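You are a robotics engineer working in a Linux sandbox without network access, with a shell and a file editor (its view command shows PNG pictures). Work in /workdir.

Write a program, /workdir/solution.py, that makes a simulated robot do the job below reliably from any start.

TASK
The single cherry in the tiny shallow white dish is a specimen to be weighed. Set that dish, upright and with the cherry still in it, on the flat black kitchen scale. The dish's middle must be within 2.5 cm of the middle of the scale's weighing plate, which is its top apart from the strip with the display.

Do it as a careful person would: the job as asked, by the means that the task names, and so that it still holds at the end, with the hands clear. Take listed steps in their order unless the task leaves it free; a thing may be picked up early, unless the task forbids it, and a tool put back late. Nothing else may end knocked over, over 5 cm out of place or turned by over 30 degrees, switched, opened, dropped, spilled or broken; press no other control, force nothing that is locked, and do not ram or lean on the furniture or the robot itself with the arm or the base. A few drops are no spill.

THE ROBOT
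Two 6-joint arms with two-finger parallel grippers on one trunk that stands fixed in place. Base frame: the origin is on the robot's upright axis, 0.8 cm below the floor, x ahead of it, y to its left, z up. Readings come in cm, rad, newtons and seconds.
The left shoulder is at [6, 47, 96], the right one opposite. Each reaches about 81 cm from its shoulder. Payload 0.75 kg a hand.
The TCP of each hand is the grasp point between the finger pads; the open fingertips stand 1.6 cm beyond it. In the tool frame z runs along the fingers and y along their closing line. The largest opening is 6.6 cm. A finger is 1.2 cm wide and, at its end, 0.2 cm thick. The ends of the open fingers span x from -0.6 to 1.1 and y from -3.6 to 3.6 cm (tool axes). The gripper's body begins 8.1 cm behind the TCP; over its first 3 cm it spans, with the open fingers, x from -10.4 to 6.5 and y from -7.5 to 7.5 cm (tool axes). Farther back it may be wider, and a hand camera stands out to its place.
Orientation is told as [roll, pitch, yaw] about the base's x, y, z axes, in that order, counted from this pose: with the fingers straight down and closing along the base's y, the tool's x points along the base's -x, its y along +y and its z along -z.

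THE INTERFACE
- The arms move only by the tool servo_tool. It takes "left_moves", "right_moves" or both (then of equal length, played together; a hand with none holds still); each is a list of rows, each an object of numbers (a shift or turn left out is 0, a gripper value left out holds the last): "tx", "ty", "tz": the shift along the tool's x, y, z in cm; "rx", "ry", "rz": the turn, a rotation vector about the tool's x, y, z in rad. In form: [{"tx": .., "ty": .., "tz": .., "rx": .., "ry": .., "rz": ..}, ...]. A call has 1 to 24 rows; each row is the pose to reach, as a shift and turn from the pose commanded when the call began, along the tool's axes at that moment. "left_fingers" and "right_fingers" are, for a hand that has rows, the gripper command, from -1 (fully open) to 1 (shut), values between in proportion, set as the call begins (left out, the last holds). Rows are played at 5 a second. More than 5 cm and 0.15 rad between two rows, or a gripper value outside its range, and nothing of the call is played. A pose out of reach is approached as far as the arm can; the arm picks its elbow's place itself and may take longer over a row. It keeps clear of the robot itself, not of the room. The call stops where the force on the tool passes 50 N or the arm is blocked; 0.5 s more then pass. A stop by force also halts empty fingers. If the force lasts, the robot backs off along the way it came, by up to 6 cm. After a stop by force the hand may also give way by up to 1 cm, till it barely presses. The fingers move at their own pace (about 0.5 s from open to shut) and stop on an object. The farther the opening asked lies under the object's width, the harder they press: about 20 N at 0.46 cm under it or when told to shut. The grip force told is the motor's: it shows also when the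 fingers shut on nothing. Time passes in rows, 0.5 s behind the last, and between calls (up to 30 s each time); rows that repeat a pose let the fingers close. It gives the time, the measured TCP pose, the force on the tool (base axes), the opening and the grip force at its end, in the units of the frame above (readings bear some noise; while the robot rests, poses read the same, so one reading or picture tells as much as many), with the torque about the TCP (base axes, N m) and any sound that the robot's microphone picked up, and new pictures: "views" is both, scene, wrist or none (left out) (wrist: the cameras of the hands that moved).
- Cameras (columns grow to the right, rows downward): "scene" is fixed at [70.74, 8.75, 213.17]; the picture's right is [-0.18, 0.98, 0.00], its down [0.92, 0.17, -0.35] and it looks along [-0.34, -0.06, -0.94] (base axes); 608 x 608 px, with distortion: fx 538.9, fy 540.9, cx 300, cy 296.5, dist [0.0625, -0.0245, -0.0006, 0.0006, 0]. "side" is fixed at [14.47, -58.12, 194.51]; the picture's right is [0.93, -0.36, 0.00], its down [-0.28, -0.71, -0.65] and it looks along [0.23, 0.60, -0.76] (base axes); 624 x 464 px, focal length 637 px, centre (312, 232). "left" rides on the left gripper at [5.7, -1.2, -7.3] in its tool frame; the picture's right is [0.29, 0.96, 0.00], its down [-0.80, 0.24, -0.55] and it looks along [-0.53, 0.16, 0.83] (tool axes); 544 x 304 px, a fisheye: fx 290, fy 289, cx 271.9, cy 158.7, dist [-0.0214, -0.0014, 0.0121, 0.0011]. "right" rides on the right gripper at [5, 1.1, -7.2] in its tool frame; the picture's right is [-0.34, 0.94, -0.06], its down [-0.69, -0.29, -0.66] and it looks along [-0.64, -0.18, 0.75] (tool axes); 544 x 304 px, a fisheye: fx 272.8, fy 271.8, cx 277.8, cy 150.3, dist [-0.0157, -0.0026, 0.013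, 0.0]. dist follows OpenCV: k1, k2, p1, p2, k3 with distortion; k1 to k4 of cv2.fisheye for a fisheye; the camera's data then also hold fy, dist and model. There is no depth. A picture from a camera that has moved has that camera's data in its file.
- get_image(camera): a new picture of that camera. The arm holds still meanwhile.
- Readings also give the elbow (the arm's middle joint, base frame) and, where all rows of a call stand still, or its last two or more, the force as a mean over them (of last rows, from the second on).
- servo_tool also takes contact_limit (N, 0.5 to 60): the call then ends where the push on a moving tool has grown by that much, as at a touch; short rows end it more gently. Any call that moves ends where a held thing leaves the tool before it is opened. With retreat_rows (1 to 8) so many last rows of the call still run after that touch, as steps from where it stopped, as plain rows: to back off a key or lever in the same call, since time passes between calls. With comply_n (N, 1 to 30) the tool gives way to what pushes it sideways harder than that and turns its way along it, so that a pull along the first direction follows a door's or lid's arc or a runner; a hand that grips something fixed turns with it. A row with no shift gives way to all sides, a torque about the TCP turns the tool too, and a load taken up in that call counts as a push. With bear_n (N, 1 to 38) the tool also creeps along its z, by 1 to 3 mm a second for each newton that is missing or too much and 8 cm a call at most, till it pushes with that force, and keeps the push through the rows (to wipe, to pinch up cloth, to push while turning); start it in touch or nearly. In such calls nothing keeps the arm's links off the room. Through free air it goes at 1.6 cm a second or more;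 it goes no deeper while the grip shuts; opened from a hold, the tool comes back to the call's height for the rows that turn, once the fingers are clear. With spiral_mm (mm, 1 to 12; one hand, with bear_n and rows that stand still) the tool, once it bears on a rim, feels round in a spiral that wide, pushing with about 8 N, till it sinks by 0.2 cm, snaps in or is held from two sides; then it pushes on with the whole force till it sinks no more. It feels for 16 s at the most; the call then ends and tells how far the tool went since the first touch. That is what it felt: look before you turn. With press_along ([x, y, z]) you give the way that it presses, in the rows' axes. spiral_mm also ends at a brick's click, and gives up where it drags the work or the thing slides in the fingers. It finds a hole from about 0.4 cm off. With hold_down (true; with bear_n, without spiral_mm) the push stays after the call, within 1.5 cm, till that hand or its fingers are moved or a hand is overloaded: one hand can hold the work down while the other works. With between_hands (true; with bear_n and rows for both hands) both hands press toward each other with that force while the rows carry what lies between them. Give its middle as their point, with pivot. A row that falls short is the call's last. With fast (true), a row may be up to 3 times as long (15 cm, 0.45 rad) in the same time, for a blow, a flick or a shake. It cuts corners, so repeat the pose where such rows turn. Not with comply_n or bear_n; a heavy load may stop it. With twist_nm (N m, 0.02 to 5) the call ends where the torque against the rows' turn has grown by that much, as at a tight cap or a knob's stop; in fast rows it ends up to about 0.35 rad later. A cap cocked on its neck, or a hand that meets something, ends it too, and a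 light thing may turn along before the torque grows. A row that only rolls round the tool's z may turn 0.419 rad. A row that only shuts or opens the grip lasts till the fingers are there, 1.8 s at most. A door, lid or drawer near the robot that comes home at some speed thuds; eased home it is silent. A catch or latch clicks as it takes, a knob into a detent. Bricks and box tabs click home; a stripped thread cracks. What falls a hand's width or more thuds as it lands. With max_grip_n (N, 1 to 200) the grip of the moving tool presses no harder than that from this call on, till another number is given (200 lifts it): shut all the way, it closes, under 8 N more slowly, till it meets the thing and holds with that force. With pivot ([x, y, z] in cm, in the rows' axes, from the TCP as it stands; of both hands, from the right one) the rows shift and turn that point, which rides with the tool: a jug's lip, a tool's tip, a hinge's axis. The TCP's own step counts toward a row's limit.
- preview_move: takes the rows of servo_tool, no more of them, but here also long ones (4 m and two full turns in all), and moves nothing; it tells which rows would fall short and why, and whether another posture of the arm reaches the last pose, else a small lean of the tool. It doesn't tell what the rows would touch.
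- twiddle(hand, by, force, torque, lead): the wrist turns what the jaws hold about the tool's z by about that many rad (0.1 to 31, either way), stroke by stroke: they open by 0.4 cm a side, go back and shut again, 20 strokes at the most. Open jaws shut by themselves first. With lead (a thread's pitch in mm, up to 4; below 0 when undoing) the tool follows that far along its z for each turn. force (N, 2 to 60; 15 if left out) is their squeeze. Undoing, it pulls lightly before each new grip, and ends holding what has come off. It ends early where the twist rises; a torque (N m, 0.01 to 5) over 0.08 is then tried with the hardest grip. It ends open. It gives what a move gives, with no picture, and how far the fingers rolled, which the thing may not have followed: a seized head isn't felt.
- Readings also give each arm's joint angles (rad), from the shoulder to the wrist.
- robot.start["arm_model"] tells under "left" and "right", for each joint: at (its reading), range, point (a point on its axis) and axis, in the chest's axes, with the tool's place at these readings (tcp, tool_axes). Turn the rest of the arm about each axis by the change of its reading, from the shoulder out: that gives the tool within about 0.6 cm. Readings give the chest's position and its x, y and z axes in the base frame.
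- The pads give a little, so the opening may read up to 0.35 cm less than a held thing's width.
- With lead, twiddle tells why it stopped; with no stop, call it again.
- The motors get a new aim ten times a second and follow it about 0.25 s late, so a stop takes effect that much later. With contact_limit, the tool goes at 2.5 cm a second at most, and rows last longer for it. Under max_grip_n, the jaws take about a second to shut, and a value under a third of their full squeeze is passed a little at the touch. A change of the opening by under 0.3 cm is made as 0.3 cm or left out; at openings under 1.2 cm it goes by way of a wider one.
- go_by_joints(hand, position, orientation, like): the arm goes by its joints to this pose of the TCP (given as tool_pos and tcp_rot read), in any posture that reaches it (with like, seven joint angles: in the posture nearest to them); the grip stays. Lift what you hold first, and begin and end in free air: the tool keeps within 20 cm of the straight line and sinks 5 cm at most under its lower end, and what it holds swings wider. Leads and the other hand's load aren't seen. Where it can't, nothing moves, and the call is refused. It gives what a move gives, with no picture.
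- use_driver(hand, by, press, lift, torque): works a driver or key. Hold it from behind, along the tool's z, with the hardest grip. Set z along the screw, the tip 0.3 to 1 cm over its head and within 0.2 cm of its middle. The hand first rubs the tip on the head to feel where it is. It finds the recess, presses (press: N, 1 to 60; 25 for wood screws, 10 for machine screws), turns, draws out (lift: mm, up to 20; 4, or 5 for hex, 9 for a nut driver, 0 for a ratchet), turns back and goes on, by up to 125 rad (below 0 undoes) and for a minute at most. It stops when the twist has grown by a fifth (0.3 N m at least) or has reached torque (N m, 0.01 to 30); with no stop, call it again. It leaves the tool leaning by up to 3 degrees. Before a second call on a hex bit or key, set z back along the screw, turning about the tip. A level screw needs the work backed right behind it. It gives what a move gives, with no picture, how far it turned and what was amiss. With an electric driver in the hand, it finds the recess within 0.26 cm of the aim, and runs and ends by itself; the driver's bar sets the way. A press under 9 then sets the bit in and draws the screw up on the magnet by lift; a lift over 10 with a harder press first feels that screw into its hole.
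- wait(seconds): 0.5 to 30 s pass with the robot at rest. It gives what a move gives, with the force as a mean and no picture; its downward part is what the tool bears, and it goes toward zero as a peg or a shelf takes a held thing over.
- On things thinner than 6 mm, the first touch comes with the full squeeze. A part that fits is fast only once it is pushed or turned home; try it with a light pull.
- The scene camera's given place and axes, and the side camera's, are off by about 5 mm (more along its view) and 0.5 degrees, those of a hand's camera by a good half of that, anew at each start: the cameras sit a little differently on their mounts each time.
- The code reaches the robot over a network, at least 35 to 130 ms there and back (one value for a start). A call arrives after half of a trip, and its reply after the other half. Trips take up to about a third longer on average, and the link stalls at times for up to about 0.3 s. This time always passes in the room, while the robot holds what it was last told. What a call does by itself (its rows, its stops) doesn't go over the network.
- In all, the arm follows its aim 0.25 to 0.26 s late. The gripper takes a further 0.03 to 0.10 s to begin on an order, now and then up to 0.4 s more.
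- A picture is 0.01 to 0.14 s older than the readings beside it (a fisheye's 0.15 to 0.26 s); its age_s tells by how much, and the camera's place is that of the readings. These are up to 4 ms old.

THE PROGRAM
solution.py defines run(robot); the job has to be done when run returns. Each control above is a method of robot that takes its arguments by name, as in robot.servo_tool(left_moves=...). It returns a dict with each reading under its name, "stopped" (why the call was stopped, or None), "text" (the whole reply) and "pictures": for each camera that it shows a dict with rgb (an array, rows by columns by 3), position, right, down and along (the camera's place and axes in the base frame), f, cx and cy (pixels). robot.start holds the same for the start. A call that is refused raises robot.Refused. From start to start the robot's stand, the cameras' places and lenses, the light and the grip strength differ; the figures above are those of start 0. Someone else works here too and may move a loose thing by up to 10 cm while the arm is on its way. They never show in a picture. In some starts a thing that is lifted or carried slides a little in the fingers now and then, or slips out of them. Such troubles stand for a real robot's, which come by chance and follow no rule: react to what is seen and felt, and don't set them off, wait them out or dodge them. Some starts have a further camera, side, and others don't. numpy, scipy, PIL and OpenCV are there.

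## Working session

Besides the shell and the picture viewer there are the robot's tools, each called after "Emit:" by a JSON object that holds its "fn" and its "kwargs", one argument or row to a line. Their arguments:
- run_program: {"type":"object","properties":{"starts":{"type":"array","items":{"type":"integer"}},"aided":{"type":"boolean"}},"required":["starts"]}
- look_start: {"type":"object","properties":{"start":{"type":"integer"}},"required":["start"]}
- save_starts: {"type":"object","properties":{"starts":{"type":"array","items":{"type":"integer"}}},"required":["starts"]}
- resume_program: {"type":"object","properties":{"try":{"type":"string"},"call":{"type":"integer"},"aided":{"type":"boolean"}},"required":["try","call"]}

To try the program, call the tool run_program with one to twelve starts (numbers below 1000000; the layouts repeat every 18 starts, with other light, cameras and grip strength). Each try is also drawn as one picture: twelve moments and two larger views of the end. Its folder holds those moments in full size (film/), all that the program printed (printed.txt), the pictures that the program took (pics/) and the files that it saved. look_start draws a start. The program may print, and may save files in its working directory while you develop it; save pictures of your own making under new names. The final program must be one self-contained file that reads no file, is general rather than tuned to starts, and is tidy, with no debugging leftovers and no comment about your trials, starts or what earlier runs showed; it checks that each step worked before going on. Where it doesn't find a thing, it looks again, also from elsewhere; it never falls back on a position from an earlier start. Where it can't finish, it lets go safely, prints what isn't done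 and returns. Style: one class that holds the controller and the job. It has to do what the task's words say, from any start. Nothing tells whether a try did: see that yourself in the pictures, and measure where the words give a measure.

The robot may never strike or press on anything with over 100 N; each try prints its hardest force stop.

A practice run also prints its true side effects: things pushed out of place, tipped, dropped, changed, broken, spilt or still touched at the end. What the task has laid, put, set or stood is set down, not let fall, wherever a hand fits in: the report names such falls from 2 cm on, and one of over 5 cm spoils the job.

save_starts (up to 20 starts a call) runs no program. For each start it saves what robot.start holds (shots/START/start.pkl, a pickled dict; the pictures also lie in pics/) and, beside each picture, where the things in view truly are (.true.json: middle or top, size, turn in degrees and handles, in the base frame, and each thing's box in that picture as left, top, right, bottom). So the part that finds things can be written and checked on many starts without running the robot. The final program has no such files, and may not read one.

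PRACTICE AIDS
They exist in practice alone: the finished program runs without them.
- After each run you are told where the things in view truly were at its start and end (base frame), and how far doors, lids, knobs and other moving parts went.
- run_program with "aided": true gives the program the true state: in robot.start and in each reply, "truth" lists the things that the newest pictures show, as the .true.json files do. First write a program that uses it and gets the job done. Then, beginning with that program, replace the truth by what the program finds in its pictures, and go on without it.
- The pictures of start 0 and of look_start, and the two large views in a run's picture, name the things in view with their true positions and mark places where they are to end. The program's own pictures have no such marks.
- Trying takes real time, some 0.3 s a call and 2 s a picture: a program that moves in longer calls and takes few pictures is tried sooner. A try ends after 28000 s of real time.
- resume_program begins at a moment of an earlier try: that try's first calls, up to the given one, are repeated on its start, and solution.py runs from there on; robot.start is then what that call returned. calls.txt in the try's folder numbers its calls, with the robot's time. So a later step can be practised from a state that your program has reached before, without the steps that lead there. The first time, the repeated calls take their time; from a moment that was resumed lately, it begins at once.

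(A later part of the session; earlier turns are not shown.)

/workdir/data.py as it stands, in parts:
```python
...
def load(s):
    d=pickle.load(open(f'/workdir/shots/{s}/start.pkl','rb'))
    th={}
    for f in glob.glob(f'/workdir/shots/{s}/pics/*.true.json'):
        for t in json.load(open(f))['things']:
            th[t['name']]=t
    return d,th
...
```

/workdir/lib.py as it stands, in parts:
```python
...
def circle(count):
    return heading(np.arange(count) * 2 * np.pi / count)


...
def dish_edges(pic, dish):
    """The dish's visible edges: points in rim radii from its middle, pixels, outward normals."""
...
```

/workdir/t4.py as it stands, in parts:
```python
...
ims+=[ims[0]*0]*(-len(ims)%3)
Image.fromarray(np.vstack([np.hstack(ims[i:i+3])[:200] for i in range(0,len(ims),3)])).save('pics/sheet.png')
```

Emit:
{"fn": "run_program", "kwargs": {
  "starts": [0,1,3,5,6,8,9,11,14,15,16,17],
  "aided": true
}}

```text
start 0: the program ran to its end; ended at 84 s after 48 calls; force stops 0; side effects: none; picture: runs/007_start0/film.png
truly, at the start (base frame, cm): salt dish middle [41.9, -13.9, 108.2], turned 32.0 degrees; kitchen scale pan top [53.9, -1.5, 108.9], turned -180.0 degrees; strawberry middle [40.2, -37.5, 110.2], turned 13.0 degrees; strawberry middle [42.7, -37.8, 108.9], turned -77.0 degrees; strawberry middle [40.3, -34.8, 109.1], turned 13.0 degrees; dessert bowl middle [42.9, -35.2, 110.1], turned 123.0 degrees; strawberry middle [45.1, -37.8, 109.9], turned -123.0 degrees; strawberry middle [43.1, -35.3, 109.7], turned 102.0 degrees; strawberry middle [40.7, -32.2, 110.3], turned 64.0 degrees; strawberry middle [45.5, -35.5, 108.9], turned -77.0 degrees; strawberry middle [43.0, -32.6, 109.0], turned 152.0 degrees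; strawberry middle [45.6, -33.0, 109.8], turned 106.0 degrees; russet apple middle [53.4, -54.3, 110.4], turned 160.0 degrees; half baguette middle [55.6, -48.7, 121.1]; glass fruit bowl middle [57.8, -54.3, 112.9], turned 59.0 degrees; strawberry middle [53.2, -30.2, 109.8], turned -3.0 degrees
truly, at the end (base frame, cm): salt dish middle [54.3, -1.6, 110.1], turned 56.0 degrees; kitchen scale pan top [53.9, -1.5, 108.9], turned -180.0 degrees; strawberry middle [40.7, -32.2, 110.3], turned 64.0 degrees; strawberry middle [40.2, -37.5, 110.2], turned 13.0 degrees; strawberry middle [40.3, -34.8, 109.1], turned 13.0 degrees; dessert bowl middle [42.9, -35.2, 110.1], turned 123.0 degrees; strawberry middle [43.1, -35.3, 109.7], turned 102.0 degrees; strawberry middle [43.0, -32.6, 109.0], turned 152.0 degrees; strawberry middle [42.7, -37.8, 108.9], turned -77.0 degrees; strawberry middle [45.6, -33.0, 109.8], turned 106.0 degrees; strawberry middle [45.1, -37.8, 109.9], turned -123.0 degrees; strawberry middle [45.5, -35.5, 108.9], turned -77.0 degrees; strawberry middle [53.2, -30.2, 109.8], turned -3.0 degrees; strawberry middle [54.1, -27.8, 109.0], turned -90.0 degrees; strawberry middle [55.5, -31.5, 109.1], turned 87.0 degrees; strawberry middle [55.4, -25.5, 109.5], turned 59.0 degrees
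truly, parts that move: kitchen scale tare button slides from 0 (shut) to 2 (open) mm: -0 at the start, -0 to -0 on the way, -0 at the end; sideboard cutlery drawer slides from 0 (shut) to 318 (open) mm: 0 at the start, 0 to 0 on the way, 0 at the end
Trouble in transfer: the hand's camera does not show the dish where it should be.
Done: the dish stands 0.3 cm from the middle of the plate.

start 1: the program ran to its end; ended at 55 s after 32 calls; force stops 0; side effects: none; picture: runs/007_start1/film.png
truly, at the start (base frame, cm): salt dish middle [53.3, 63.2, 103.1], turned 125.0 degrees; kitchen scale pan top [40.6, 74.2, 103.8], turned -87.0 degrees; kitchen scale tare button middle [30.3, 67.9, 103.9], slid to -0.0 (shut 0.0, open 0.2); postcard middle [31.3, 87.0, 102.0], turned 3.0 degrees; kitchen scale middle [38.8, 74.1, 102.9], turned -87.0 degrees; postcard middle [31.8, 95.6, 107.8], turned 3.0 degrees; postcard middle [31.8, 96.8, 107.8], turned 3.0 degrees; postcard middle [31.7, 98.0, 107.8], turned 3.0 degrees; postcard rack middle [31.8, 96.8, 105.9], turned -87.0 degrees; memo pencil middle [21.2, 109.9, 128.0], turned -47.0 degrees; seed booklet cover middle [33.2, 105.1, 108.4], turned to 0.0 degrees (shut 0.0, open 175.0); seed booklet middle [33.7, 105.2, 108.5], turned -87.0 degrees; receipt book cover middle [35.9, 105.2, 109.1], turned to -0.0 degrees (shut 0.0, open 175.0); receipt book middle [36.5, 105.3, 109.1], turned -87.0 degrees; stamp book cover middle [38.6, 105.4, 109.7], turned to 0.0 degrees (shut 0.0, open 175.0); stamp book middle [39.1, 105.5, 109.7], turned -87.0 degrees
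truly, at the end (base frame, cm): salt dish middle [40.5, 75.0, 105.0], turned 141.0 degrees; kitchen scale pan top [40.6, 74.2, 103.8], turned -87.0 degrees; kitchen scale tare button middle [30.3, 67.9, 103.9], slid to -0.0 (shut 0.0, open 0.2); kitchen scale middle [38.8, 74.1, 102.9], turned -87.0 degrees; cherry middle [40.1, 75.6, 105.3], turned -73.0 degrees; postcard middle [31.3, 87.0, 102.0], turned 3.0 degrees; postcard middle [31.8, 95.6, 107.8], turned 3.0 degrees; postcard middle [31.8, 96.8, 107.8], turned 3.0 degrees; strawberry middle [59.5, 76.9, 104.4], turned 135.0 degrees; postcard middle [31.7, 98.0, 107.8], turned 3.0 degrees; strawberry middle [61.3, 75.0, 103.9], turned -14.0 degrees; postcard rack middle [31.8, 96.8, 105.9], turned -87.0 degrees; strawberry middle [63.4, 73.7, 104.7], turned 73.0 degrees
truly, parts that move: kitchen scale tare button slides from 0 (shut) to 2 (open) mm: -0 at the start, -0 to -0 on the way, -0 at the end; seed booklet cover turns from 0 (shut) to 175 (open) degrees: 0 at the start, 0 to 0 on the way, 0 at the end; receipt book cover turns from 0 (shut) to 175 (open) degrees: -0 at the start, -0 to -0 on the way, -0 at the end; stamp book cover turns from 0 (shut) to 175 (open) degrees: 0 at the start, 0 to 0 on the way, 0 at the end
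Done: the dish stands 0.7 cm from the middle of the plate.

start 3: the program ran to its end; ended at 54 s after 30 calls; force stops 0; side effects: none; picture: runs/007_start3/film.png
truly, at the start (base frame, cm): salt dish middle [55.7, 42.7, 103.7], turned 121.0 degrees; kitchen scale pan top [44.0, 54.6, 104.4], turned -91.0 degrees; memo pencil middle [27.4, 91.7, 128.5], turned -64.0 degrees; postcard middle [36.9, 76.6, 108.3], turned -1.0 degrees; postcard middle [36.9, 77.8, 108.3], turned -1.0 degrees; postcard middle [36.9, 79.1, 108.3], turned -1.0 degrees; postcard rack middle [36.9, 77.9, 106.5], turned -91.0 degrees; postcard middle [35.7, 68.1, 102.5], turned -1.0 degrees; seed booklet cover middle [39.0, 86.0, 109.0], turned to 0.0 degrees (shut 0.0, open 175.0); seed booklet middle [39.5, 86.0, 109.0], turned -91.0 degrees; receipt book cover middle [41.7, 85.9, 109.6], turned to -0.0 degrees (shut 0.0, open 175.0); receipt book middle [42.2, 86.0, 109.7], turned -91.0 degrees; stamp book cover middle [44.3, 85.9, 110.2], turned to 0.0 degrees (shut 0.0, open 175.0); stamp book middle [44.9, 85.9, 110.3], turned -91.0 degrees; kitchen scale tare button middle [33.2, 49.2, 104.5], slid to -0.0 (shut 0.0, open 0.2); letter box middle [44.7, 85.9, 105.6], turned -91.0 degrees
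truly, at the end (base frame, cm): salt dish middle [44.1, 54.3, 105.5], turned 127.0 degrees; kitchen scale pan top [44.0, 54.6, 104.4], turned -91.0 degrees; kitchen scale tare button middle [33.2, 49.2, 104.5], slid to -0.0 (shut 0.0, open 0.2); cherry middle [44.1, 54.5, 105.9], turned -87.0 degrees; kitchen scale middle [42.1, 54.6, 103.4], turned -91.0 degrees; postcard middle [35.7, 68.1, 102.5], turned -1.0 degrees; postcard middle [36.9, 76.6, 108.3], turned -1.0 degrees; postcard middle [36.9, 77.8, 108.3], turned -1.0 degrees; postcard middle [36.9, 79.1, 108.3], turned -1.0 degrees; postcard rack middle [36.9, 77.9, 106.5], turned -91.0 degrees
truly, parts that move: seed booklet cover turns from 0 (shut) to 175 (open) degrees: 0 at the start, 0 to 0 on the way, 0 at the end; receipt book cover turns from 0 (shut) to 175 (open) degrees: -0 at the start, -0 to -0 on the way, -0 at the end; stamp book cover turns from 0 (shut) to 175 (open) degrees: 0 at the start, 0 to 0 on the way, 0 at the end; kitchen scale tare button slides from 0 (shut) to 2 (open) mm: -0 at the start, -0 to -0 on the way, -0 at the end; sideboard cutlery drawer slides from 0 (shut) to 308 (open) mm: 0 at the start, 0 to 0 on the way, 0 at the end
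Done: the dish stands 0.4 cm from the middle of the plate.

start 5: the program ran to its end; ended at 50 s after 29 calls; force stops 0; side effects: none; picture: runs/007_start5/film.png
truly, at the start (base frame, cm): salt dish middle [46.4, 66.0, 107.0], turned 119.0 degrees; kitchen scale pan top [34.8, 78.5, 107.7], turned -93.0 degrees; kitchen scale tare button middle [23.6, 73.2, 107.8], slid to -0.0 (shut 0.0, open 0.2); kitchen scale middle [32.9, 78.6, 106.7], turned -93.0 degrees; postcard middle [26.7, 92.5, 105.8], turned -3.0 degrees; postcard middle [28.2, 101.1, 111.7], turned -3.0 degrees; cherry middle [46.4, 66.0, 107.3], turned -93.0 degrees; postcard middle [28.2, 102.4, 111.7], turned -3.0 degrees; postcard rack middle [28.2, 102.4, 109.8], turned -93.0 degrees; postcard middle [28.3, 103.7, 111.7], turned -3.0 degrees; strawberry middle [54.9, 78.5, 108.2], turned 134.0 degrees; seed booklet middle [31.1, 110.7, 112.4], turned -93.0 degrees; strawberry middle [56.7, 76.6, 107.8], turned -15.0 degrees; strawberry middle [56.2, 80.6, 107.7], turned 4.0 degrees; receipt book middle [33.9, 110.6, 113.1], turned -93.0 degrees; stamp book cover middle [36.1, 110.4, 113.7], turned to 0.0 degrees (shut 0.0, open 175.0)
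truly, at the end (base frame, cm): salt dish middle [35.0, 79.0, 108.9], turned 140.0 degrees; kitchen scale pan top [34.8, 78.5, 107.7], turned -93.0 degrees; cherry middle [33.9, 79.3, 109.2], turned -83.0 degrees; kitchen scale middle [32.9, 78.6, 106.7], turned -93.0 degrees; postcard middle [26.7, 92.5, 105.8], turned -3.0 degrees; strawberry middle [54.9, 78.5, 108.2], turned 134.0 degrees; strawberry middle [56.7, 76.6, 107.8], turned -15.0 degrees; strawberry middle [58.9, 75.1, 108.5], turned 72.0 degrees; strawberry middle [56.2, 80.6, 107.7], turned 4.0 degrees; dessert bowl middle [58.4, 78.8, 108.9], turned 142.0 degrees; strawberry middle [64.4, 63.9, 109.1], turned 151.0 degrees; strawberry middle [58.4, 78.6, 107.7], turned 69.0 degrees; strawberry middle [60.6, 77.0, 107.9], turned 162.0 degrees; strawberry middle [64.9, 66.2, 107.8], turned -121.0 degrees; strawberry middle [58.1, 82.6, 108.5], turned -150.0 degrees; strawberry middle [65.4, 68.7, 108.6], turned -166.0 degrees
truly, parts that move: kitchen scale tare button slides from 0 (shut) to 2 (open) mm: -0 at the start, -0 to -0 on the way, -0 at the end; stamp book cover turns from 0 (shut) to 175 (open) degrees: 0 at the start, 0 to 0 on the way, 0 at the end
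Done: the dish stands 0.3 cm from the middle of the plate.

start 6: the program ran to its end; ended at 100 s after 52 calls; force stops 0; side effects: none; picture: runs/007_start6/film.png
truly, at the start (base frame, cm): salt dish middle [62.7, -4.6, 96.9], turned 78.0 degrees; kitchen scale pan top [62.2, 11.0, 97.6], turned -134.0 degrees; kitchen scale tare button middle [51.3, 14.1, 97.7], slid to -0.0 (shut 0.0, open 0.2); kitchen scale middle [60.9, 12.2, 96.7], turned -134.0 degrees; postcard middle [65.0, 25.6, 95.9], turned -44.0 degrees; cherry middle [62.7, -4.6, 97.3], turned -134.0 degrees
truly, at the end (base frame, cm): salt dish middle [62.5, 11.0, 98.7], turned 82.0 degrees; kitchen scale pan top [62.2, 11.0, 97.6], turned -134.0 degrees; kitchen scale tare button middle [51.3, 14.1, 97.7], slid to -0.0 (shut 0.0, open 0.2)
truly, parts that move: kitchen scale tare button slides from 0 (shut) to 2 (open) mm: -0 at the start, -0 to -0 on the way, -0 at the end; sideboard cutlery drawer slides from 0 (shut) to 289 (open) mm: 0 at the start, 0 to 0 on the way, 0 at the end
Done: the dish stands 0.3 cm from the middle of the plate.

start 8: the program ran to its end; ended at 81 s after 33 calls; force stops 0; side effects: none; picture: runs/007_start8/film.png
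truly, at the start (base frame, cm): salt dish middle [43.2, 4.5, 108.1], turned 27.0 degrees; kitchen scale pan top [56.4, 15.9, 108.8], turned 175.0 degrees; postcard middle [41.3, -62.6, 106.9], turned -115.0 degrees; russet apple middle [51.3, -37.1, 110.4], turned 156.0 degrees; half baguette middle [55.8, -39.3, 120.9]; glass fruit bowl middle [55.8, -37.5, 112.8], turned 54.0 degrees; russet apple middle [57.6, -41.3, 110.5], turned 85.0 degrees; half baguette middle [54.1, -31.7, 121.2]; kitchen scale tare button middle [51.5, 27.5, 108.9], slid to -0.0 (shut 0.0, open 0.2); half baguette middle [56.0, -35.5, 125.9]; strawberry middle [39.6, -19.1, 110.1], turned 8.0 degrees; strawberry middle [42.0, -19.6, 108.9], turned -82.0 degrees; strawberry middle [44.4, -19.8, 109.8], turned -128.0 degrees; russet apple middle [58.3, -33.8, 110.6], turned -148.0 degrees; sideboard linen drawer middle [42.7, -62.6, 90.1], slid to 5.31 (shut 0.0, open 32.1); strawberry middle [39.9, -16.4, 109.0], turned 9.0 degrees
truly, at the end (base frame, cm): salt dish middle [56.3, 15.7, 110.0], turned 25.0 degrees; kitchen scale pan top [56.4, 15.9, 108.8], turned 175.0 degrees; strawberry middle [39.6, -19.1, 110.1], turned 8.0 degrees; strawberry middle [39.9, -16.4, 109.0], turned 9.0 degrees; strawberry middle [40.5, -13.8, 110.3], turned 59.0 degrees; strawberry middle [42.0, -19.6, 108.9], turned -82.0 degrees; dessert bowl middle [42.4, -17.0, 110.0], turned 118.0 degrees; strawberry middle [42.6, -17.1, 109.7], turned 97.0 degrees; strawberry middle [44.4, -19.8, 109.8], turned -128.0 degrees; strawberry middle [42.8, -14.4, 109.0], turned 147.0 degrees; strawberry middle [45.1, -17.6, 108.8], turned -82.0 degrees; strawberry middle [45.3, -15.0, 109.7], turned 101.0 degrees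; kitchen scale tare button middle [51.5, 27.5, 108.9], slid to -0.0 (shut 0.0, open 0.2); russet apple middle [51.3, -37.1, 110.4], turned 156.0 degrees; half baguette middle [54.1, -31.7, 121.2]; cherry middle [49.5, -4.9, 108.0], turned -118.0 degrees
truly, parts that move: kitchen scale tare button slides from 0 (shut) to 2 (open) mm: -0 at the start, -0 to -0 on the way, -0 at the end; sideboard linen drawer slides from 0 (shut) to 321 (open) mm: 53.1 at the start, 53.1 to 53.1 on the way, 53.1 at the end
Not done: the scale and the dish with its cherry are not to be seen.

start 9: the program ran to its end; ended at 48 s after 29 calls; force stops 0; side effects: none; picture: runs/007_start9/film.png
truly, at the start (base frame, cm): salt dish middle [52.8, 45.7, 94.1], turned 123.0 degrees; kitchen scale pan top [41.8, 56.1, 94.7], turned -89.0 degrees; kitchen scale tare button middle [32.3, 50.8, 94.8], slid to -0.0 (shut 0.0, open 0.2); kitchen scale middle [40.1, 56.1, 93.9], turned -89.0 degrees; cherry middle [52.8, 45.7, 94.4], turned -89.0 degrees; postcard middle [33.9, 68.0, 93.1], turned 1.0 degrees; strawberry middle [60.4, 57.3, 95.2], turned 140.0 degrees; strawberry middle [62.2, 55.8, 94.8], turned -10.0 degrees; strawberry middle [64.2, 54.7, 95.5], turned 78.0 degrees; strawberry middle [61.4, 59.3, 94.7], turned 9.0 degrees; dessert bowl middle [63.5, 57.9, 95.8], turned 147.0 degrees; strawberry middle [63.5, 57.7, 94.7], turned 75.0 degrees; strawberry middle [69.9, 46.8, 96.0], turned 141.0 degrees; postcard middle [34.7, 75.7, 98.3], turned 1.0 degrees; strawberry middle [65.6, 56.6, 94.9], turned 168.0 degrees; strawberry middle [62.9, 61.2, 95.5], turned -145.0 degrees
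truly, at the end (base frame, cm): salt dish middle [42.1, 56.7, 95.8], turned 140.0 degrees; kitchen scale pan top [41.8, 56.1, 94.7], turned -89.0 degrees; kitchen scale tare button middle [32.3, 50.8, 94.8], slid to -0.0 (shut 0.0, open 0.2); cherry middle [41.9, 56.8, 96.1], turned -53.0 degrees; kitchen scale middle [40.1, 56.1, 93.9], turned -89.0 degrees; postcard middle [33.9, 68.0, 93.1], turned 1.0 degrees; postcard middle [34.7, 75.7, 98.3], turned 1.0 degrees; postcard middle [34.7, 76.8, 98.3], turned 1.0 degrees; postcard middle [34.6, 77.9, 98.3], turned 1.0 degrees; postcard rack middle [34.7, 76.8, 96.6], turned -89.0 degrees; strawberry middle [60.4, 57.3, 95.2], turned 140.0 degrees; pencil string middle [25.6, 89.0, 124.6]; memo pencil middle [25.6, 89.0, 116.5], turned -89.0 degrees; strawberry middle [62.2, 55.8, 94.8], turned -10.0 degrees; strawberry middle [61.4, 59.3, 94.7], turned 9.0 degrees
truly, parts that move: kitchen scale tare button slides from 0 (shut) to 2 (open) mm: -0 at the start, -0 to -0 on the way, -0 at the end; sideboard cutlery drawer slides from 0 (shut) to 278 (open) mm: 26 at the start, 26 to 26 on the way, 26 at the end
Done: the dish stands 0.6 cm from the middle of the plate.

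start 11: the program ran to its end; ended at 50 s after 30 calls; force stops 0; side effects: none; picture: runs/007_start11/film.png
truly, at the start (base frame, cm): salt dish middle [58.9, 4.5, 108.5], turned 80.0 degrees; kitchen scale pan top [57.8, 21.8, 109.2], turned -132.0 degrees; kitchen scale tare button middle [45.7, 24.9, 109.3], slid to -0.0 (shut 0.0, open 0.2); postcard middle [60.5, 38.0, 107.3], turned -42.0 degrees; kitchen scale middle [56.4, 23.1, 108.3], turned -132.0 degrees; postcard middle [67.3, 43.9, 113.3], turned -42.0 degrees; postcard middle [68.1, 44.8, 113.3], turned -42.0 degrees; postcard rack middle [68.1, 44.9, 111.4], turned -132.0 degrees; postcard middle [69.0, 45.8, 113.3], turned -42.0 degrees
truly, at the end (base frame, cm): salt dish middle [58.2, 21.7, 110.4], turned 104.0 degrees; kitchen scale pan top [57.8, 21.8, 109.2], turned -132.0 degrees; kitchen scale tare button middle [45.7, 24.9, 109.3], slid to -0.0 (shut 0.0, open 0.2); kitchen scale middle [56.4, 23.1, 108.3], turned -132.0 degrees; cherry middle [58.6, 23.3, 110.8], turned -98.0 degrees; postcard middle [60.5, 38.0, 107.3], turned -42.0 degrees
truly, parts that move: kitchen scale tare button slides from 0 (shut) to 2 (open) mm: -0 at the start, -0 to -0 on the way, -0 at the end; sideboard cutlery drawer slides from 0 (shut) to 320 (open) mm: 41.5 at the start, 41.5 to 41.5 on the way, 41.5 at the end
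Done: the dish stands 0.3 cm from the middle of the plate.

start 14: the program ran to its end; ended at 53 s after 31 calls; force stops 0; side effects: none; picture: runs/007_start14/film.png
truly, at the start (base frame, cm): salt dish middle [43.6, -3.3, 107.9], turned 28.0 degrees; kitchen scale pan top [56.7, 8.1, 108.6], turned 176.0 degrees; russet apple middle [52.0, -44.7, 110.2], turned 156.0 degrees; strawberry middle [40.2, -26.9, 109.9], turned 8.0 degrees; strawberry middle [42.6, -27.4, 108.7], turned -82.0 degrees; strawberry middle [45.0, -27.6, 109.7], turned -128.0 degrees; half baguette middle [54.7, -39.3, 121.0]; strawberry middle [40.4, -24.2, 108.9], turned 9.0 degrees; glass fruit bowl middle [56.5, -45.1, 112.7], turned 55.0 degrees; half baguette middle [56.5, -46.9, 120.7]; dessert bowl middle [43.0, -24.8, 109.9], turned 118.0 degrees; strawberry middle [43.2, -24.8, 109.5], turned 97.0 degrees; postcard middle [42.2, -70.3, 106.8], turned -114.0 degrees; strawberry middle [45.6, -25.3, 108.7], turned -81.0 degrees; half baguette middle [56.7, -43.1, 125.7]; russet apple middle [58.3, -49.0, 110.3], turned 84.0 degrees
truly, at the end (base frame, cm): salt dish middle [56.8, 8.2, 109.9], turned 5.0 degrees; kitchen scale pan top [56.7, 8.1, 108.7], turned 176.0 degrees; russet apple middle [52.0, -44.7, 110.2], turned 156.0 degrees; strawberry middle [40.2, -26.9, 109.9], turned 8.0 degrees; strawberry middle [42.6, -27.4, 108.7], turned -82.0 degrees; half baguette middle [54.7, -39.3, 121.0]; half baguette middle [56.5, -46.9, 120.7]; strawberry middle [45.0, -27.6, 109.7], turned -128.0 degrees; strawberry middle [40.4, -24.2, 108.9], turned 9.0 degrees; half baguette middle [56.7, -43.1, 125.7]; dessert bowl middle [43.0, -24.8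, 109.9], turned 118.0 degrees; strawberry middle [43.2, -24.8, 109.5], turned 97.0 degrees; glass fruit bowl middle [56.5, -45.1, 112.7], turned 55.0 degrees; postcard middle [42.2, -70.3, 106.8], turned -114.0 degrees; strawberry middle [45.6, -25.3, 108.7], turned -81.0 degrees; strawberry middle [41.0, -21.6, 110.1], turned 59.0 degrees
truly, parts that move: kitchen scale tare button slides from 0 (shut) to 2 (open) mm: -0 at the start, -0 to -0 on the way, -0 at the end
Done: the dish stands 0.1 cm from the middle of the plate.

start 15: the program ran to its end; ended at 80 s after 41 calls; force stops 0; side effects: none; picture: runs/007_start15/film.png
truly, at the start (base frame, cm): salt dish middle [42.8, -10.4, 104.9], turned 27.0 degrees; kitchen scale pan top [55.5, 0.4, 105.5], turned 175.0 degrees; strawberry middle [38.7, -28.8, 106.8], turned 28.0 degrees; russet apple middle [50.3, -50.6, 107.0], turned 155.0 degrees; half baguette middle [53.3, -45.2, 117.4]; strawberry middle [41.1, -28.5, 105.6], turned -62.0 degrees; strawberry middle [38.1, -26.3, 105.8], turned 29.0 degrees; half baguette middle [54.6, -52.7, 117.1]; strawberry middle [43.4, -27.9, 106.5], turned -108.0 degrees; dessert bowl middle [40.6, -26.0, 106.7], turned 138.0 degrees; half baguette middle [54.8, -48.9, 121.8]; strawberry middle [40.8, -26.0, 106.4], turned 117.0 degrees; glass fruit bowl middle [54.6, -50.9, 109.4], turned 54.0 degrees; strawberry middle [37.8, -23.7, 106.9], turned 79.0 degrees; strawberry middle [43.2, -25.6, 105.6], turned -62.0 degrees; strawberry middle [40.1, -23.5, 105.7], turned 167.0 degrees
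truly, at the end (base frame, cm): salt dish middle [56.3, 0.4, 106.7], turned 11.0 degrees; kitchen scale pan top [55.5, 0.4, 105.5], turned 175.0 degrees; strawberry middle [37.8, -23.7, 106.9], turned 79.0 degrees; strawberry middle [38.1, -26.3, 105.8], turned 29.0 degrees; strawberry middle [38.7, -28.8, 106.8], turned 28.0 degrees; strawberry middle [40.1, -23.5, 105.7], turned 167.0 degrees; dessert bowl middle [40.6, -26.0, 106.7], turned 138.0 degrees; strawberry middle [40.8, -26.0, 106.4], turned 117.0 degrees; strawberry middle [41.1, -28.5, 105.6], turned -62.0 degrees; strawberry middle [42.6, -23.2, 106.4], turned 122.0 degrees; strawberry middle [43.4, -27.9, 106.5], turned -108.0 degrees; strawberry middle [43.2, -25.6, 105.6], turned -62.0 degrees; kitchen scale tare button middle [50.8, 11.6, 105.7], slid to -0.0 (shut 0.0, open 0.2); strawberry middle [52.5, -27.1, 106.4], turned -43.0 degrees
truly, parts that move: kitchen scale tare button slides from 0 (shut) to 2 (open) mm: -0 at the start, -0 to -0 on the way, -0 at the end; sideboard cutlery drawer slides from 0 (shut) to 309 (open) mm: 30.6 at the start, 30.6 to 30.6 on the way, 30.6 at the end
Done: the dish stands 0.7 cm from the middle of the plate.

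start 16: the program ran to its end; ended at 51 s after 30 calls; force stops 0; side effects: none; picture: runs/007_start16/film.png
truly, at the start (base frame, cm): salt dish middle [44.8, 5.3, 108.3], turned 27.0 degrees; kitchen scale pan top [58.2, 16.8, 109.0], turned 175.0 degrees; postcard middle [42.8, -62.3, 107.1], turned -115.0 degrees; russet apple middle [53.0, -36.6, 110.6], turned 155.0 degrees; half baguette middle [57.4, -38.8, 121.2]; glass fruit bowl middle [57.4, -37.0, 113.0], turned 54.0 degrees; russet apple middle [59.2, -40.9, 110.7], turned 84.0 degrees; kitchen scale tare button middle [53.2, 28.4, 109.1], slid to -0.0 (shut 0.0, open 0.2); half baguette middle [55.7, -31.2, 121.5]; strawberry middle [39.3, -18.2, 110.3], turned -1.0 degrees; strawberry middle [41.6, -19.1, 109.1], turned -91.0 degrees; strawberry middle [44.0, -19.7, 110.0], turned -137.0 degrees; half baguette middle [57.6, -35.0, 126.2]; meringue middle [42.6, -75.7, 109.2], turned 47.0 degrees; russet apple middle [59.9, -33.5, 110.8], turned -148.0 degrees; dessert bowl middle [42.4, -16.6, 110.2], turned 109.0 degrees
truly, at the end (base frame, cm): salt dish middle [58.4, 17.0, 110.2], turned 19.0 degrees; kitchen scale pan top [58.2, 16.8, 109.0], turned 175.0 degrees; postcard middle [42.8, -62.3, 107.1], turned -115.0 degrees; russet apple middle [53.0, -36.6, 110.6], turned 155.0 degrees; half baguette middle [57.4, -38.8, 121.2]; half baguette middle [55.7, -31.2, 121.5]; glass fruit bowl middle [57.4, -37.0, 113.0], turned 54.0 degrees; kitchen scale tare button middle [53.2, 28.4, 109.1], slid to -0.0 (shut 0.0, open 0.2); half baguette middle [57.6, -35.0, 126.2]; strawberry middle [39.3, -18.2, 110.3], turned -1.0 degrees; strawberry middle [41.6,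 -19.1, 109.1], turned -91.0 degrees; russet apple middle [59.2, -40.9, 110.7], turned 84.0 degrees; strawberry middle [44.0, -19.7, 110.0], turned -137.0 degrees; dessert bowl middle [42.4, -16.6, 110.2], turned 109.0 degrees; strawberry middle [42.7, -16.7, 109.9], turned 88.0 degrees; strawberry middle [40.0, -15.5, 109.2], turned -1.0 degrees
truly, parts that move: kitchen scale tare button slides from 0 (shut) to 2 (open) mm: -0 at the start, -0 to -0 on the way, -0 at the end; sideboard cutlery drawer slides from 0 (shut) to 324 (open) mm: 58.2 at the start, 58.2 to 58.2 on the way, 58.2 at the end
Done: the dish stands 0.3 cm from the middle of the plate.

start 17: the program ran to its end; ended at 54 s after 33 calls; force stops 0; side effects: none; picture: runs/007_start17/film.png
truly, at the start (base frame, cm): salt dish middle [41.4, -17.0, 108.3], turned 36.0 degrees; kitchen scale pan top [52.9, -3.8, 109.0], turned -176.0 degrees; strawberry middle [41.8, -42.0, 110.3], turned 2.0 degrees; strawberry middle [42.3, -39.3, 109.2], turned 3.0 degrees; strawberry middle [44.1, -42.8, 109.0], turned -88.0 degrees; dessert bowl middle [44.8, -40.2, 110.2], turned 112.0 degrees; strawberry middle [45.0, -40.3, 109.8], turned 91.0 degrees; strawberry middle [43.2, -36.8, 110.4], turned 53.0 degrees; strawberry middle [46.5, -43.3, 110.0], turned -134.0 degrees; strawberry middle [45.5, -37.6, 109.1], turned 141.0 degrees; strawberry middle [47.4, -41.0, 109.0], turned -88.0 degrees; strawberry middle [47.9, -38.5, 109.9], turned 96.0 degrees; russet apple middle [55.5, -57.2, 110.5], turned 164.0 degrees; half baguette middle [57.4, -51.4, 121.4]; strawberry middle [50.9, -28.7, 109.9], turned 13.0 degrees; strawberry middle [53.5, -29.3, 109.2], turned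 103.0 degrees
truly, at the end (base frame, cm): salt dish middle [53.6, -3.4, 110.2], turned 58.0 degrees; kitchen scale pan top [52.9, -3.8, 109.0], turned -176.0 degrees; strawberry middle [43.2, -36.8, 110.4], turned 53.0 degrees; strawberry middle [42.3, -39.3, 109.2], turned 3.0 degrees; strawberry middle [41.8, -42.0, 110.3], turned 2.0 degrees; dessert bowl middle [44.8, -40.2, 110.2], turned 112.0 degrees; strawberry middle [45.5, -37.6, 109.1], turned 141.0 degrees; strawberry middle [45.0, -40.3, 109.8], turned 91.0 degrees; strawberry middle [44.1, -42.8, 109.0], turned -88.0 degrees; strawberry middle [47.9, -38.5, 109.9], turned 96.0 degrees; strawberry middle [46.5, -43.3, 110.0], turned -134.0 degrees; strawberry middle [47.4, -41.0, 109.0], turned -88.0 degrees; strawberry middle [50.9, -28.7, 109.9], turned 13.0 degrees; strawberry middle [51.1, -26.0, 109.1], turned -74.0 degrees; strawberry middle [51.8, -23.4, 109.6], turned 75.0 degrees; strawberry middle [53.5, -29.3, 109.2], turned 103.0 degrees
truly, parts that move: sideboard cutlery drawer slides from 0 (shut) to 323 (open) mm: 52.9 at the start, 52.9 to 52.9 on the way, 52.9 at the end; kitchen scale tare button slides from 0 (shut) to 2 (open) mm: -0 at the start, -0 to -0 on the way, -0 at the end
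Done: the dish stands 0.8 cm from the middle of the plate.
```

```bash
cd /workdir; short(){ sed -E 's/\] \[[- 0-9]*\] drag \[[- 0-9]*\]/]/; s/  +/ /g' $1 | cut -c1-200; }; short runs/007_start8/dev.txt | sed -n 8,42p; echo; short runs/007_start0/dev.txt | head -50; echo; short runs/007_start15/dev.txt | grep -E "plan|!!|survey|scene"
```

```text
 t11.7 r 4 [ 28.15 -47.09 120.56] err [ 0.17 -0.1 -0.25] F6 o 6.6 
 t15.3 l 14 [ 16.64 28.05 121.01] err [-0.32 0.1 0.2 ] F13 o 6.6 
 t18.0 l 10 [ 36.15 8.43 118.81] err [ 0.06 0.03 -0.27] F20 o 6.6 cherry [43.2, 4.5, 108.5] 
 fit fixed (3.5, 6, 0) q0.94 [-0.01 0. -0.01] [-0. -0.] 
 fit hand (4.5, 4.5, 0.13) q0.92 [ 0.2 1.85 -0.45] [2.96 0.34] 
 cal [-0.26 -1.34 0.25] [ 1.09 -2.34 -1.5 ]
plan left side -1 lean 35 pick -49 put -46 [ 56.76 15.17 108.67] cost 0.4
take
 t21.5 l 8 [ 39.04 4.35 112.05] err [ 0.14 0.04 -0.25] F7 o 2.44 
 fit hand (2, 2, 0.13) q0.86 [0.16 0.21 0.12] [ 0.28 -0.29] 
 cal [-0.4 -1.53 0.16] [ 1.42 -2.35 -1.73]
 t23.7 l 5 [ 41.43 3.3 108.94] err [ 0.02 0.02 -0.04] F7 o 2.44 cherry [43.4, 4.6, 108.5] 
 fit hand (2, 2, 0) q0.76 [0. 0.16 0.18] [-0.08 -0.21] 
 cal [-0.41 -1.69 -0.01] [ 1.54 -2.17 -1.74]
 t25.4 l 3 [ 41.45 3.26 108.96] err [ 0.02 -0.04 0.02] F3 o 0.4 dish [43.3, 4.7, 108.2] 1 cherry [43.0, 5.8, 108.6] 
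 fit hand (1.5, 1.5, 0.2) q0.61 [0.06 0.13 0.12] [-0.17 -1.4 ] 
carry
 t28.0 l 6 [ 41.41 3.16 112.32] err [0.01 0.05 0.06] F28 o 0.36 dish [43.6, 4.5, 111.1] 4 cherry [49.0, -4.8, 108.2] 
 fit hand (1.5, 1.5, 0.2) q0.57 [ 0.32 -0.08 -0.47] [-3.28 -2.39] cherry [49.0, -4.9, 108.2] 
 t32.6 l 16 [ 54.51 14.32 112.67] err [ 0.04 -0.04 -0.04] F32 o 0.32 dish [56.7, 16.1, 111.4] 1 cherry [49.5, -4.9, 108.0] 
 fit hand (1.5, 1.5, 0.2) q0.59 [ 0.05 0.01 -0.03] [ 0.26 -0.14] 
 fit fixed (3.5, 6, 0) q0.82 [-0.06 0.31 -1. ] [ 0.26 -0.14] 
 t35.2 l 3 [ 54.25 13.9 111.71] err [-0.06 -0.12 -0.26] F35 o 0.32 dish [56.4, 15.6, 110.5] 0 
 fit hand (1.5, 1.5, 0.2) q0.59 [0. 0.02 0.01] [-0.48 0.57] 
set_down
 t36.9 l 2 [ 54.24 13.89 111.28] err [-0.01 -0.01 0.07] F34 o 0.32 dish [56.4, 15.6, 110.1] 1 
 t38.1 l 2 [ 54.24 13.96 111.3 ] err [-0.01 0.06 0.59] F25 o 0.32 dish [56.4, 15.7, 110.1] 1 
 t39.2 l 2 [ 54.17 14.01 111.28] err [-0.08 0.11 1.07] F33 o 0.36 dish [56.4, 15.7, 110.1] 2 
withdraw
 t40.6 l 3 [ 54.14 14.03 111.18] err [-0.03 0.02 -0.1 ] F29 o 2.04 dish [56.3, 15.7, 110.0] 0 
 t42.8 l 7 [ 53.03 14.52 115.3 ] err [-0.05 0.03 0.29] F31 o 2.04 
 t44.9 l 6 [ 47.49 17.54 123.65] err [ 0.03 -0.01 -0.01] F14 o 2.04 
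 t48.7 l 15 [ 22.98 32.83 120.41] err [ 0.07 -0.12 -0.4 ] F14 o 2.04 
survey
 t67.5 l 8 [ 13.88 26.79 121.03] err [-0.09 0.28 0.22] F11 o 2.04 

start dish [41.9, -13.9, 108.2] 0 pan [53.9, -1.5, 108.9] -180.0
survey
 scene plate [ 53.44 -2.35 108.81] dish [ 41.26 -14.88 109.35] r3.49 [0.02 0.04 0. ] 
transfer
plan right side -1 lean 45 pick 42 put 29 [ 53.44 -2.35 108.81] cost 1.6
face_dish
 t10.0 l 4 [ 28.17 46.88 120.67] err [ 0.19 -0.07 -0.14] F8 o 6.59 
 t11.6 r 4 [ 28.14 -47.02 120.61] err [ 0.16 0.05 -0.2 ] F6 o 6.59 
 t13.9 r 8 [ 25.12 -36.45 120.96] err [-0.18 0.03 0.15] F4 o 6.59 cherry [41.9, -13.9, 108.5] 
 t16.7 r 10 [ 34.1 -22.89 115.77] err [-0.13 -0.22 0.02] F7 o 6.59 
 fit fixed (3.5, 6, 0) q0.94 [0.03 0.01 0.07] [-0. 0.01] 
 fit hand (4.5, 4.5, 0.13) q0.89 [ 1.26 1.62 -0.54] [1.99 1.93] 
 cal [-1.49 -1.37 0.58] [ 2.2 -0.03 -1.68]
plan right side -1 lean 45 pick 42 put 22 [ 53.44 -2.35 108.81] cost 2.1
take
 t20.6 r 10 [ 42.99 -18.84 112.02] err [-0.09 0.05 0. ] F14 o 2.44 
 fit hand (2, 2, 0.13) q0.54 [ 0.44 -0.02 0.37] [0.39 2.17] 
 cal [-2.04 -1.33 0.24] [ 3.16 -1.3 -3.21]
 t22.3 r 2 [ 43.58 -18.88 112.36] err [-0.05 0.05 0. ] F15 o 2.44 
 fit hand (2, 2, 0.13) q0.44 [ 0.4 0.46 -0.2 ] [0.64 0.73] 
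 cal [-2.49 -1.75 0.5 ] [ 3.83 -1.41 -3.91]
 t24.0 r 2 [ 44.14 -18.61 112.17] err [ 0.06 -0.1 0.07] F14 o 2.44 
 fit hand (2, 2, 0.13) q0.42 [ 1.17 1.09 -0.5 ] [1.81 2.06] 
 cal [-3.8 -2.71 1.18] [ 5.7 -1.7 -5.88]
 t25.9 r 3 [ 45.29 -17.5 111.48] err [-0.1 0.05 0.06] F13 o 2.44 
 fit hand (2, 2, 0.13) q0.23 [1.8 2.72 1.9 ] [12.09 -0.87] 
 fit hand (2, 2, 0.13) q0.25 [2.01 2.98 1.83] [13.29 -0.94] 
!! transfer RuntimeError("the hand's camera does not show the dish where it should be")
withdraw
 t29.0 r 6 [ 44.63 -18.82 114.83] err [ 0.18 0.04 -0.32] F9 o 2.44 
 t30.9 r 6 [ 41.47 -23.93 122.44] err [ 0.12 -0.08 -0.14] F8 o 2.44 
 t33.5 r 9 [ 27.07 -40.14 120.6 ] err [ 0.14 0.15 -0.21] F12 o 2.44 
survey
 scene plate [ 53.44 -2.35 108.83] dish [ 41.26 -14.88 109.36] r3.49 [0.03 0.04 0. ] 
transfer
plan right side -1 lean 50 pick 7 put 22 [ 53.44 -2.35 108.83] cost 4.0
face_dish
 t45.1 r 10 [ 17.82 -28.83 120.89] err [-0.32 -0.16 0.08] F10 o 2.44 
 t48.9 r 15 [ 34.29 -14.31 113.84] err [ 0.03 -0.13 0.15] F8 o 6.59 
 fit fixed (3.5, 6, 0) q0.94 [-0.02 -0.02 -0.08] [-0. 0.01] 
 fit hand (4.5, 4.5, 0.13) q0.75 [-1.62 -3.66 0.35] [-8.31 -0.54] 
 cal [-2.13 0.16 1.08] [-0.67 -2.24 -0.54]
plan right side 1 lean 50 pick 42 put 58 [ 53.44 -2.35 108.83] cost 2.2
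take
 t53.4 r 13 [ 37.73 -14.51 111.45] err [ 0.02 0.04 -0.02] F7 o 2.37 
 fit hand (2, 2, 0.13) q0.86 [0.04 0.59 0.35] [1.57 0.51] 
 cal [-2.19 -0.35 0.67] [ 0.19 -1.6 -1.81]
 t55.0 r 2 [ 37.7 -13.99 111.92] err [-0.08 0.05 0.05] F14 o 2.37 
 fit hand (2, 2, 0.13) q0.78 [-0.08 0.01 -0.02] [0.11 0.17] 
 cal [-2.12 -0.36 0.67] [ 0.33 -1.65 -1.95]

survey
 scene plate [ 55.77 -0.22 105.16] dish [ 42.99 -11.18 105.67] r3.42 [-0.03 0.07 0. ] 
plan right side 1 lean 45 pick 23 put 65 [ 55.77 -0.22 105.16] cost 2.4
plan left side -1 lean 50 pick -72 put -58 [ 55.77 -0.22 105.16] cost 2.6
survey
 scene plate [ 55.77 -0.23 105.14] dish [ 42.99 -11.19 105.66] r3.42 [-0.01 0.07 0. ] 
plan left side -1 lean 50 pick -72 put -58 [ 55.77 -0.23 105.14] cost 2.6
plan left side -1 lean 50 pick -72 put -58 [ 55.77 -0.23 105.14] cost 2.2
survey
 scene plate [ 55.78 -0.22 105.18] dish [ 56.44 -0.19 107.56] r3.39 [-1.3 0.94 0. ] 
```

```bash
cd /workdir && cat > fsheet.py <<'E'
import pickle,sys
from lib import *
from PIL import Image
ims=[]
for arg in sys.argv[1:]:
    run,_,sel=arg.partition(':')
    F=[f for f in pickle.load(open(f'runs/{run}/fits.pkl','rb')) if f[0].get('model')=='fisheye']
    for i,(pic,g,a,f,tr,pose) in enumerate(F):
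        if sel and str(i) not in sel.split(','): continue
        im=pic['rgb'].copy()
        for p in dish_edges(pic,Record(**f))[1]: cv2.circle(im,tuple(np.int32(np.rint(p))),1,(0,255,0),-1)
        cv2.putText(im,f"{run[4:]} {i} q{f['quality']:.2f}",(5,20),0,.5,(255,255,0),2); ims.append(im[:210])
ims+=[ims[0]*0]*(-len(ims)%3)
Image.fromarray(np.vstack([np.hstack(ims[i:i+3]) for i in range(0,len(ims),3)])).save('pics/sheet.png')
E
python3 fsheet.py 007_start8 007_start0:0,1,2,3,4,5,6,7,8
```

```text
(no output)
```

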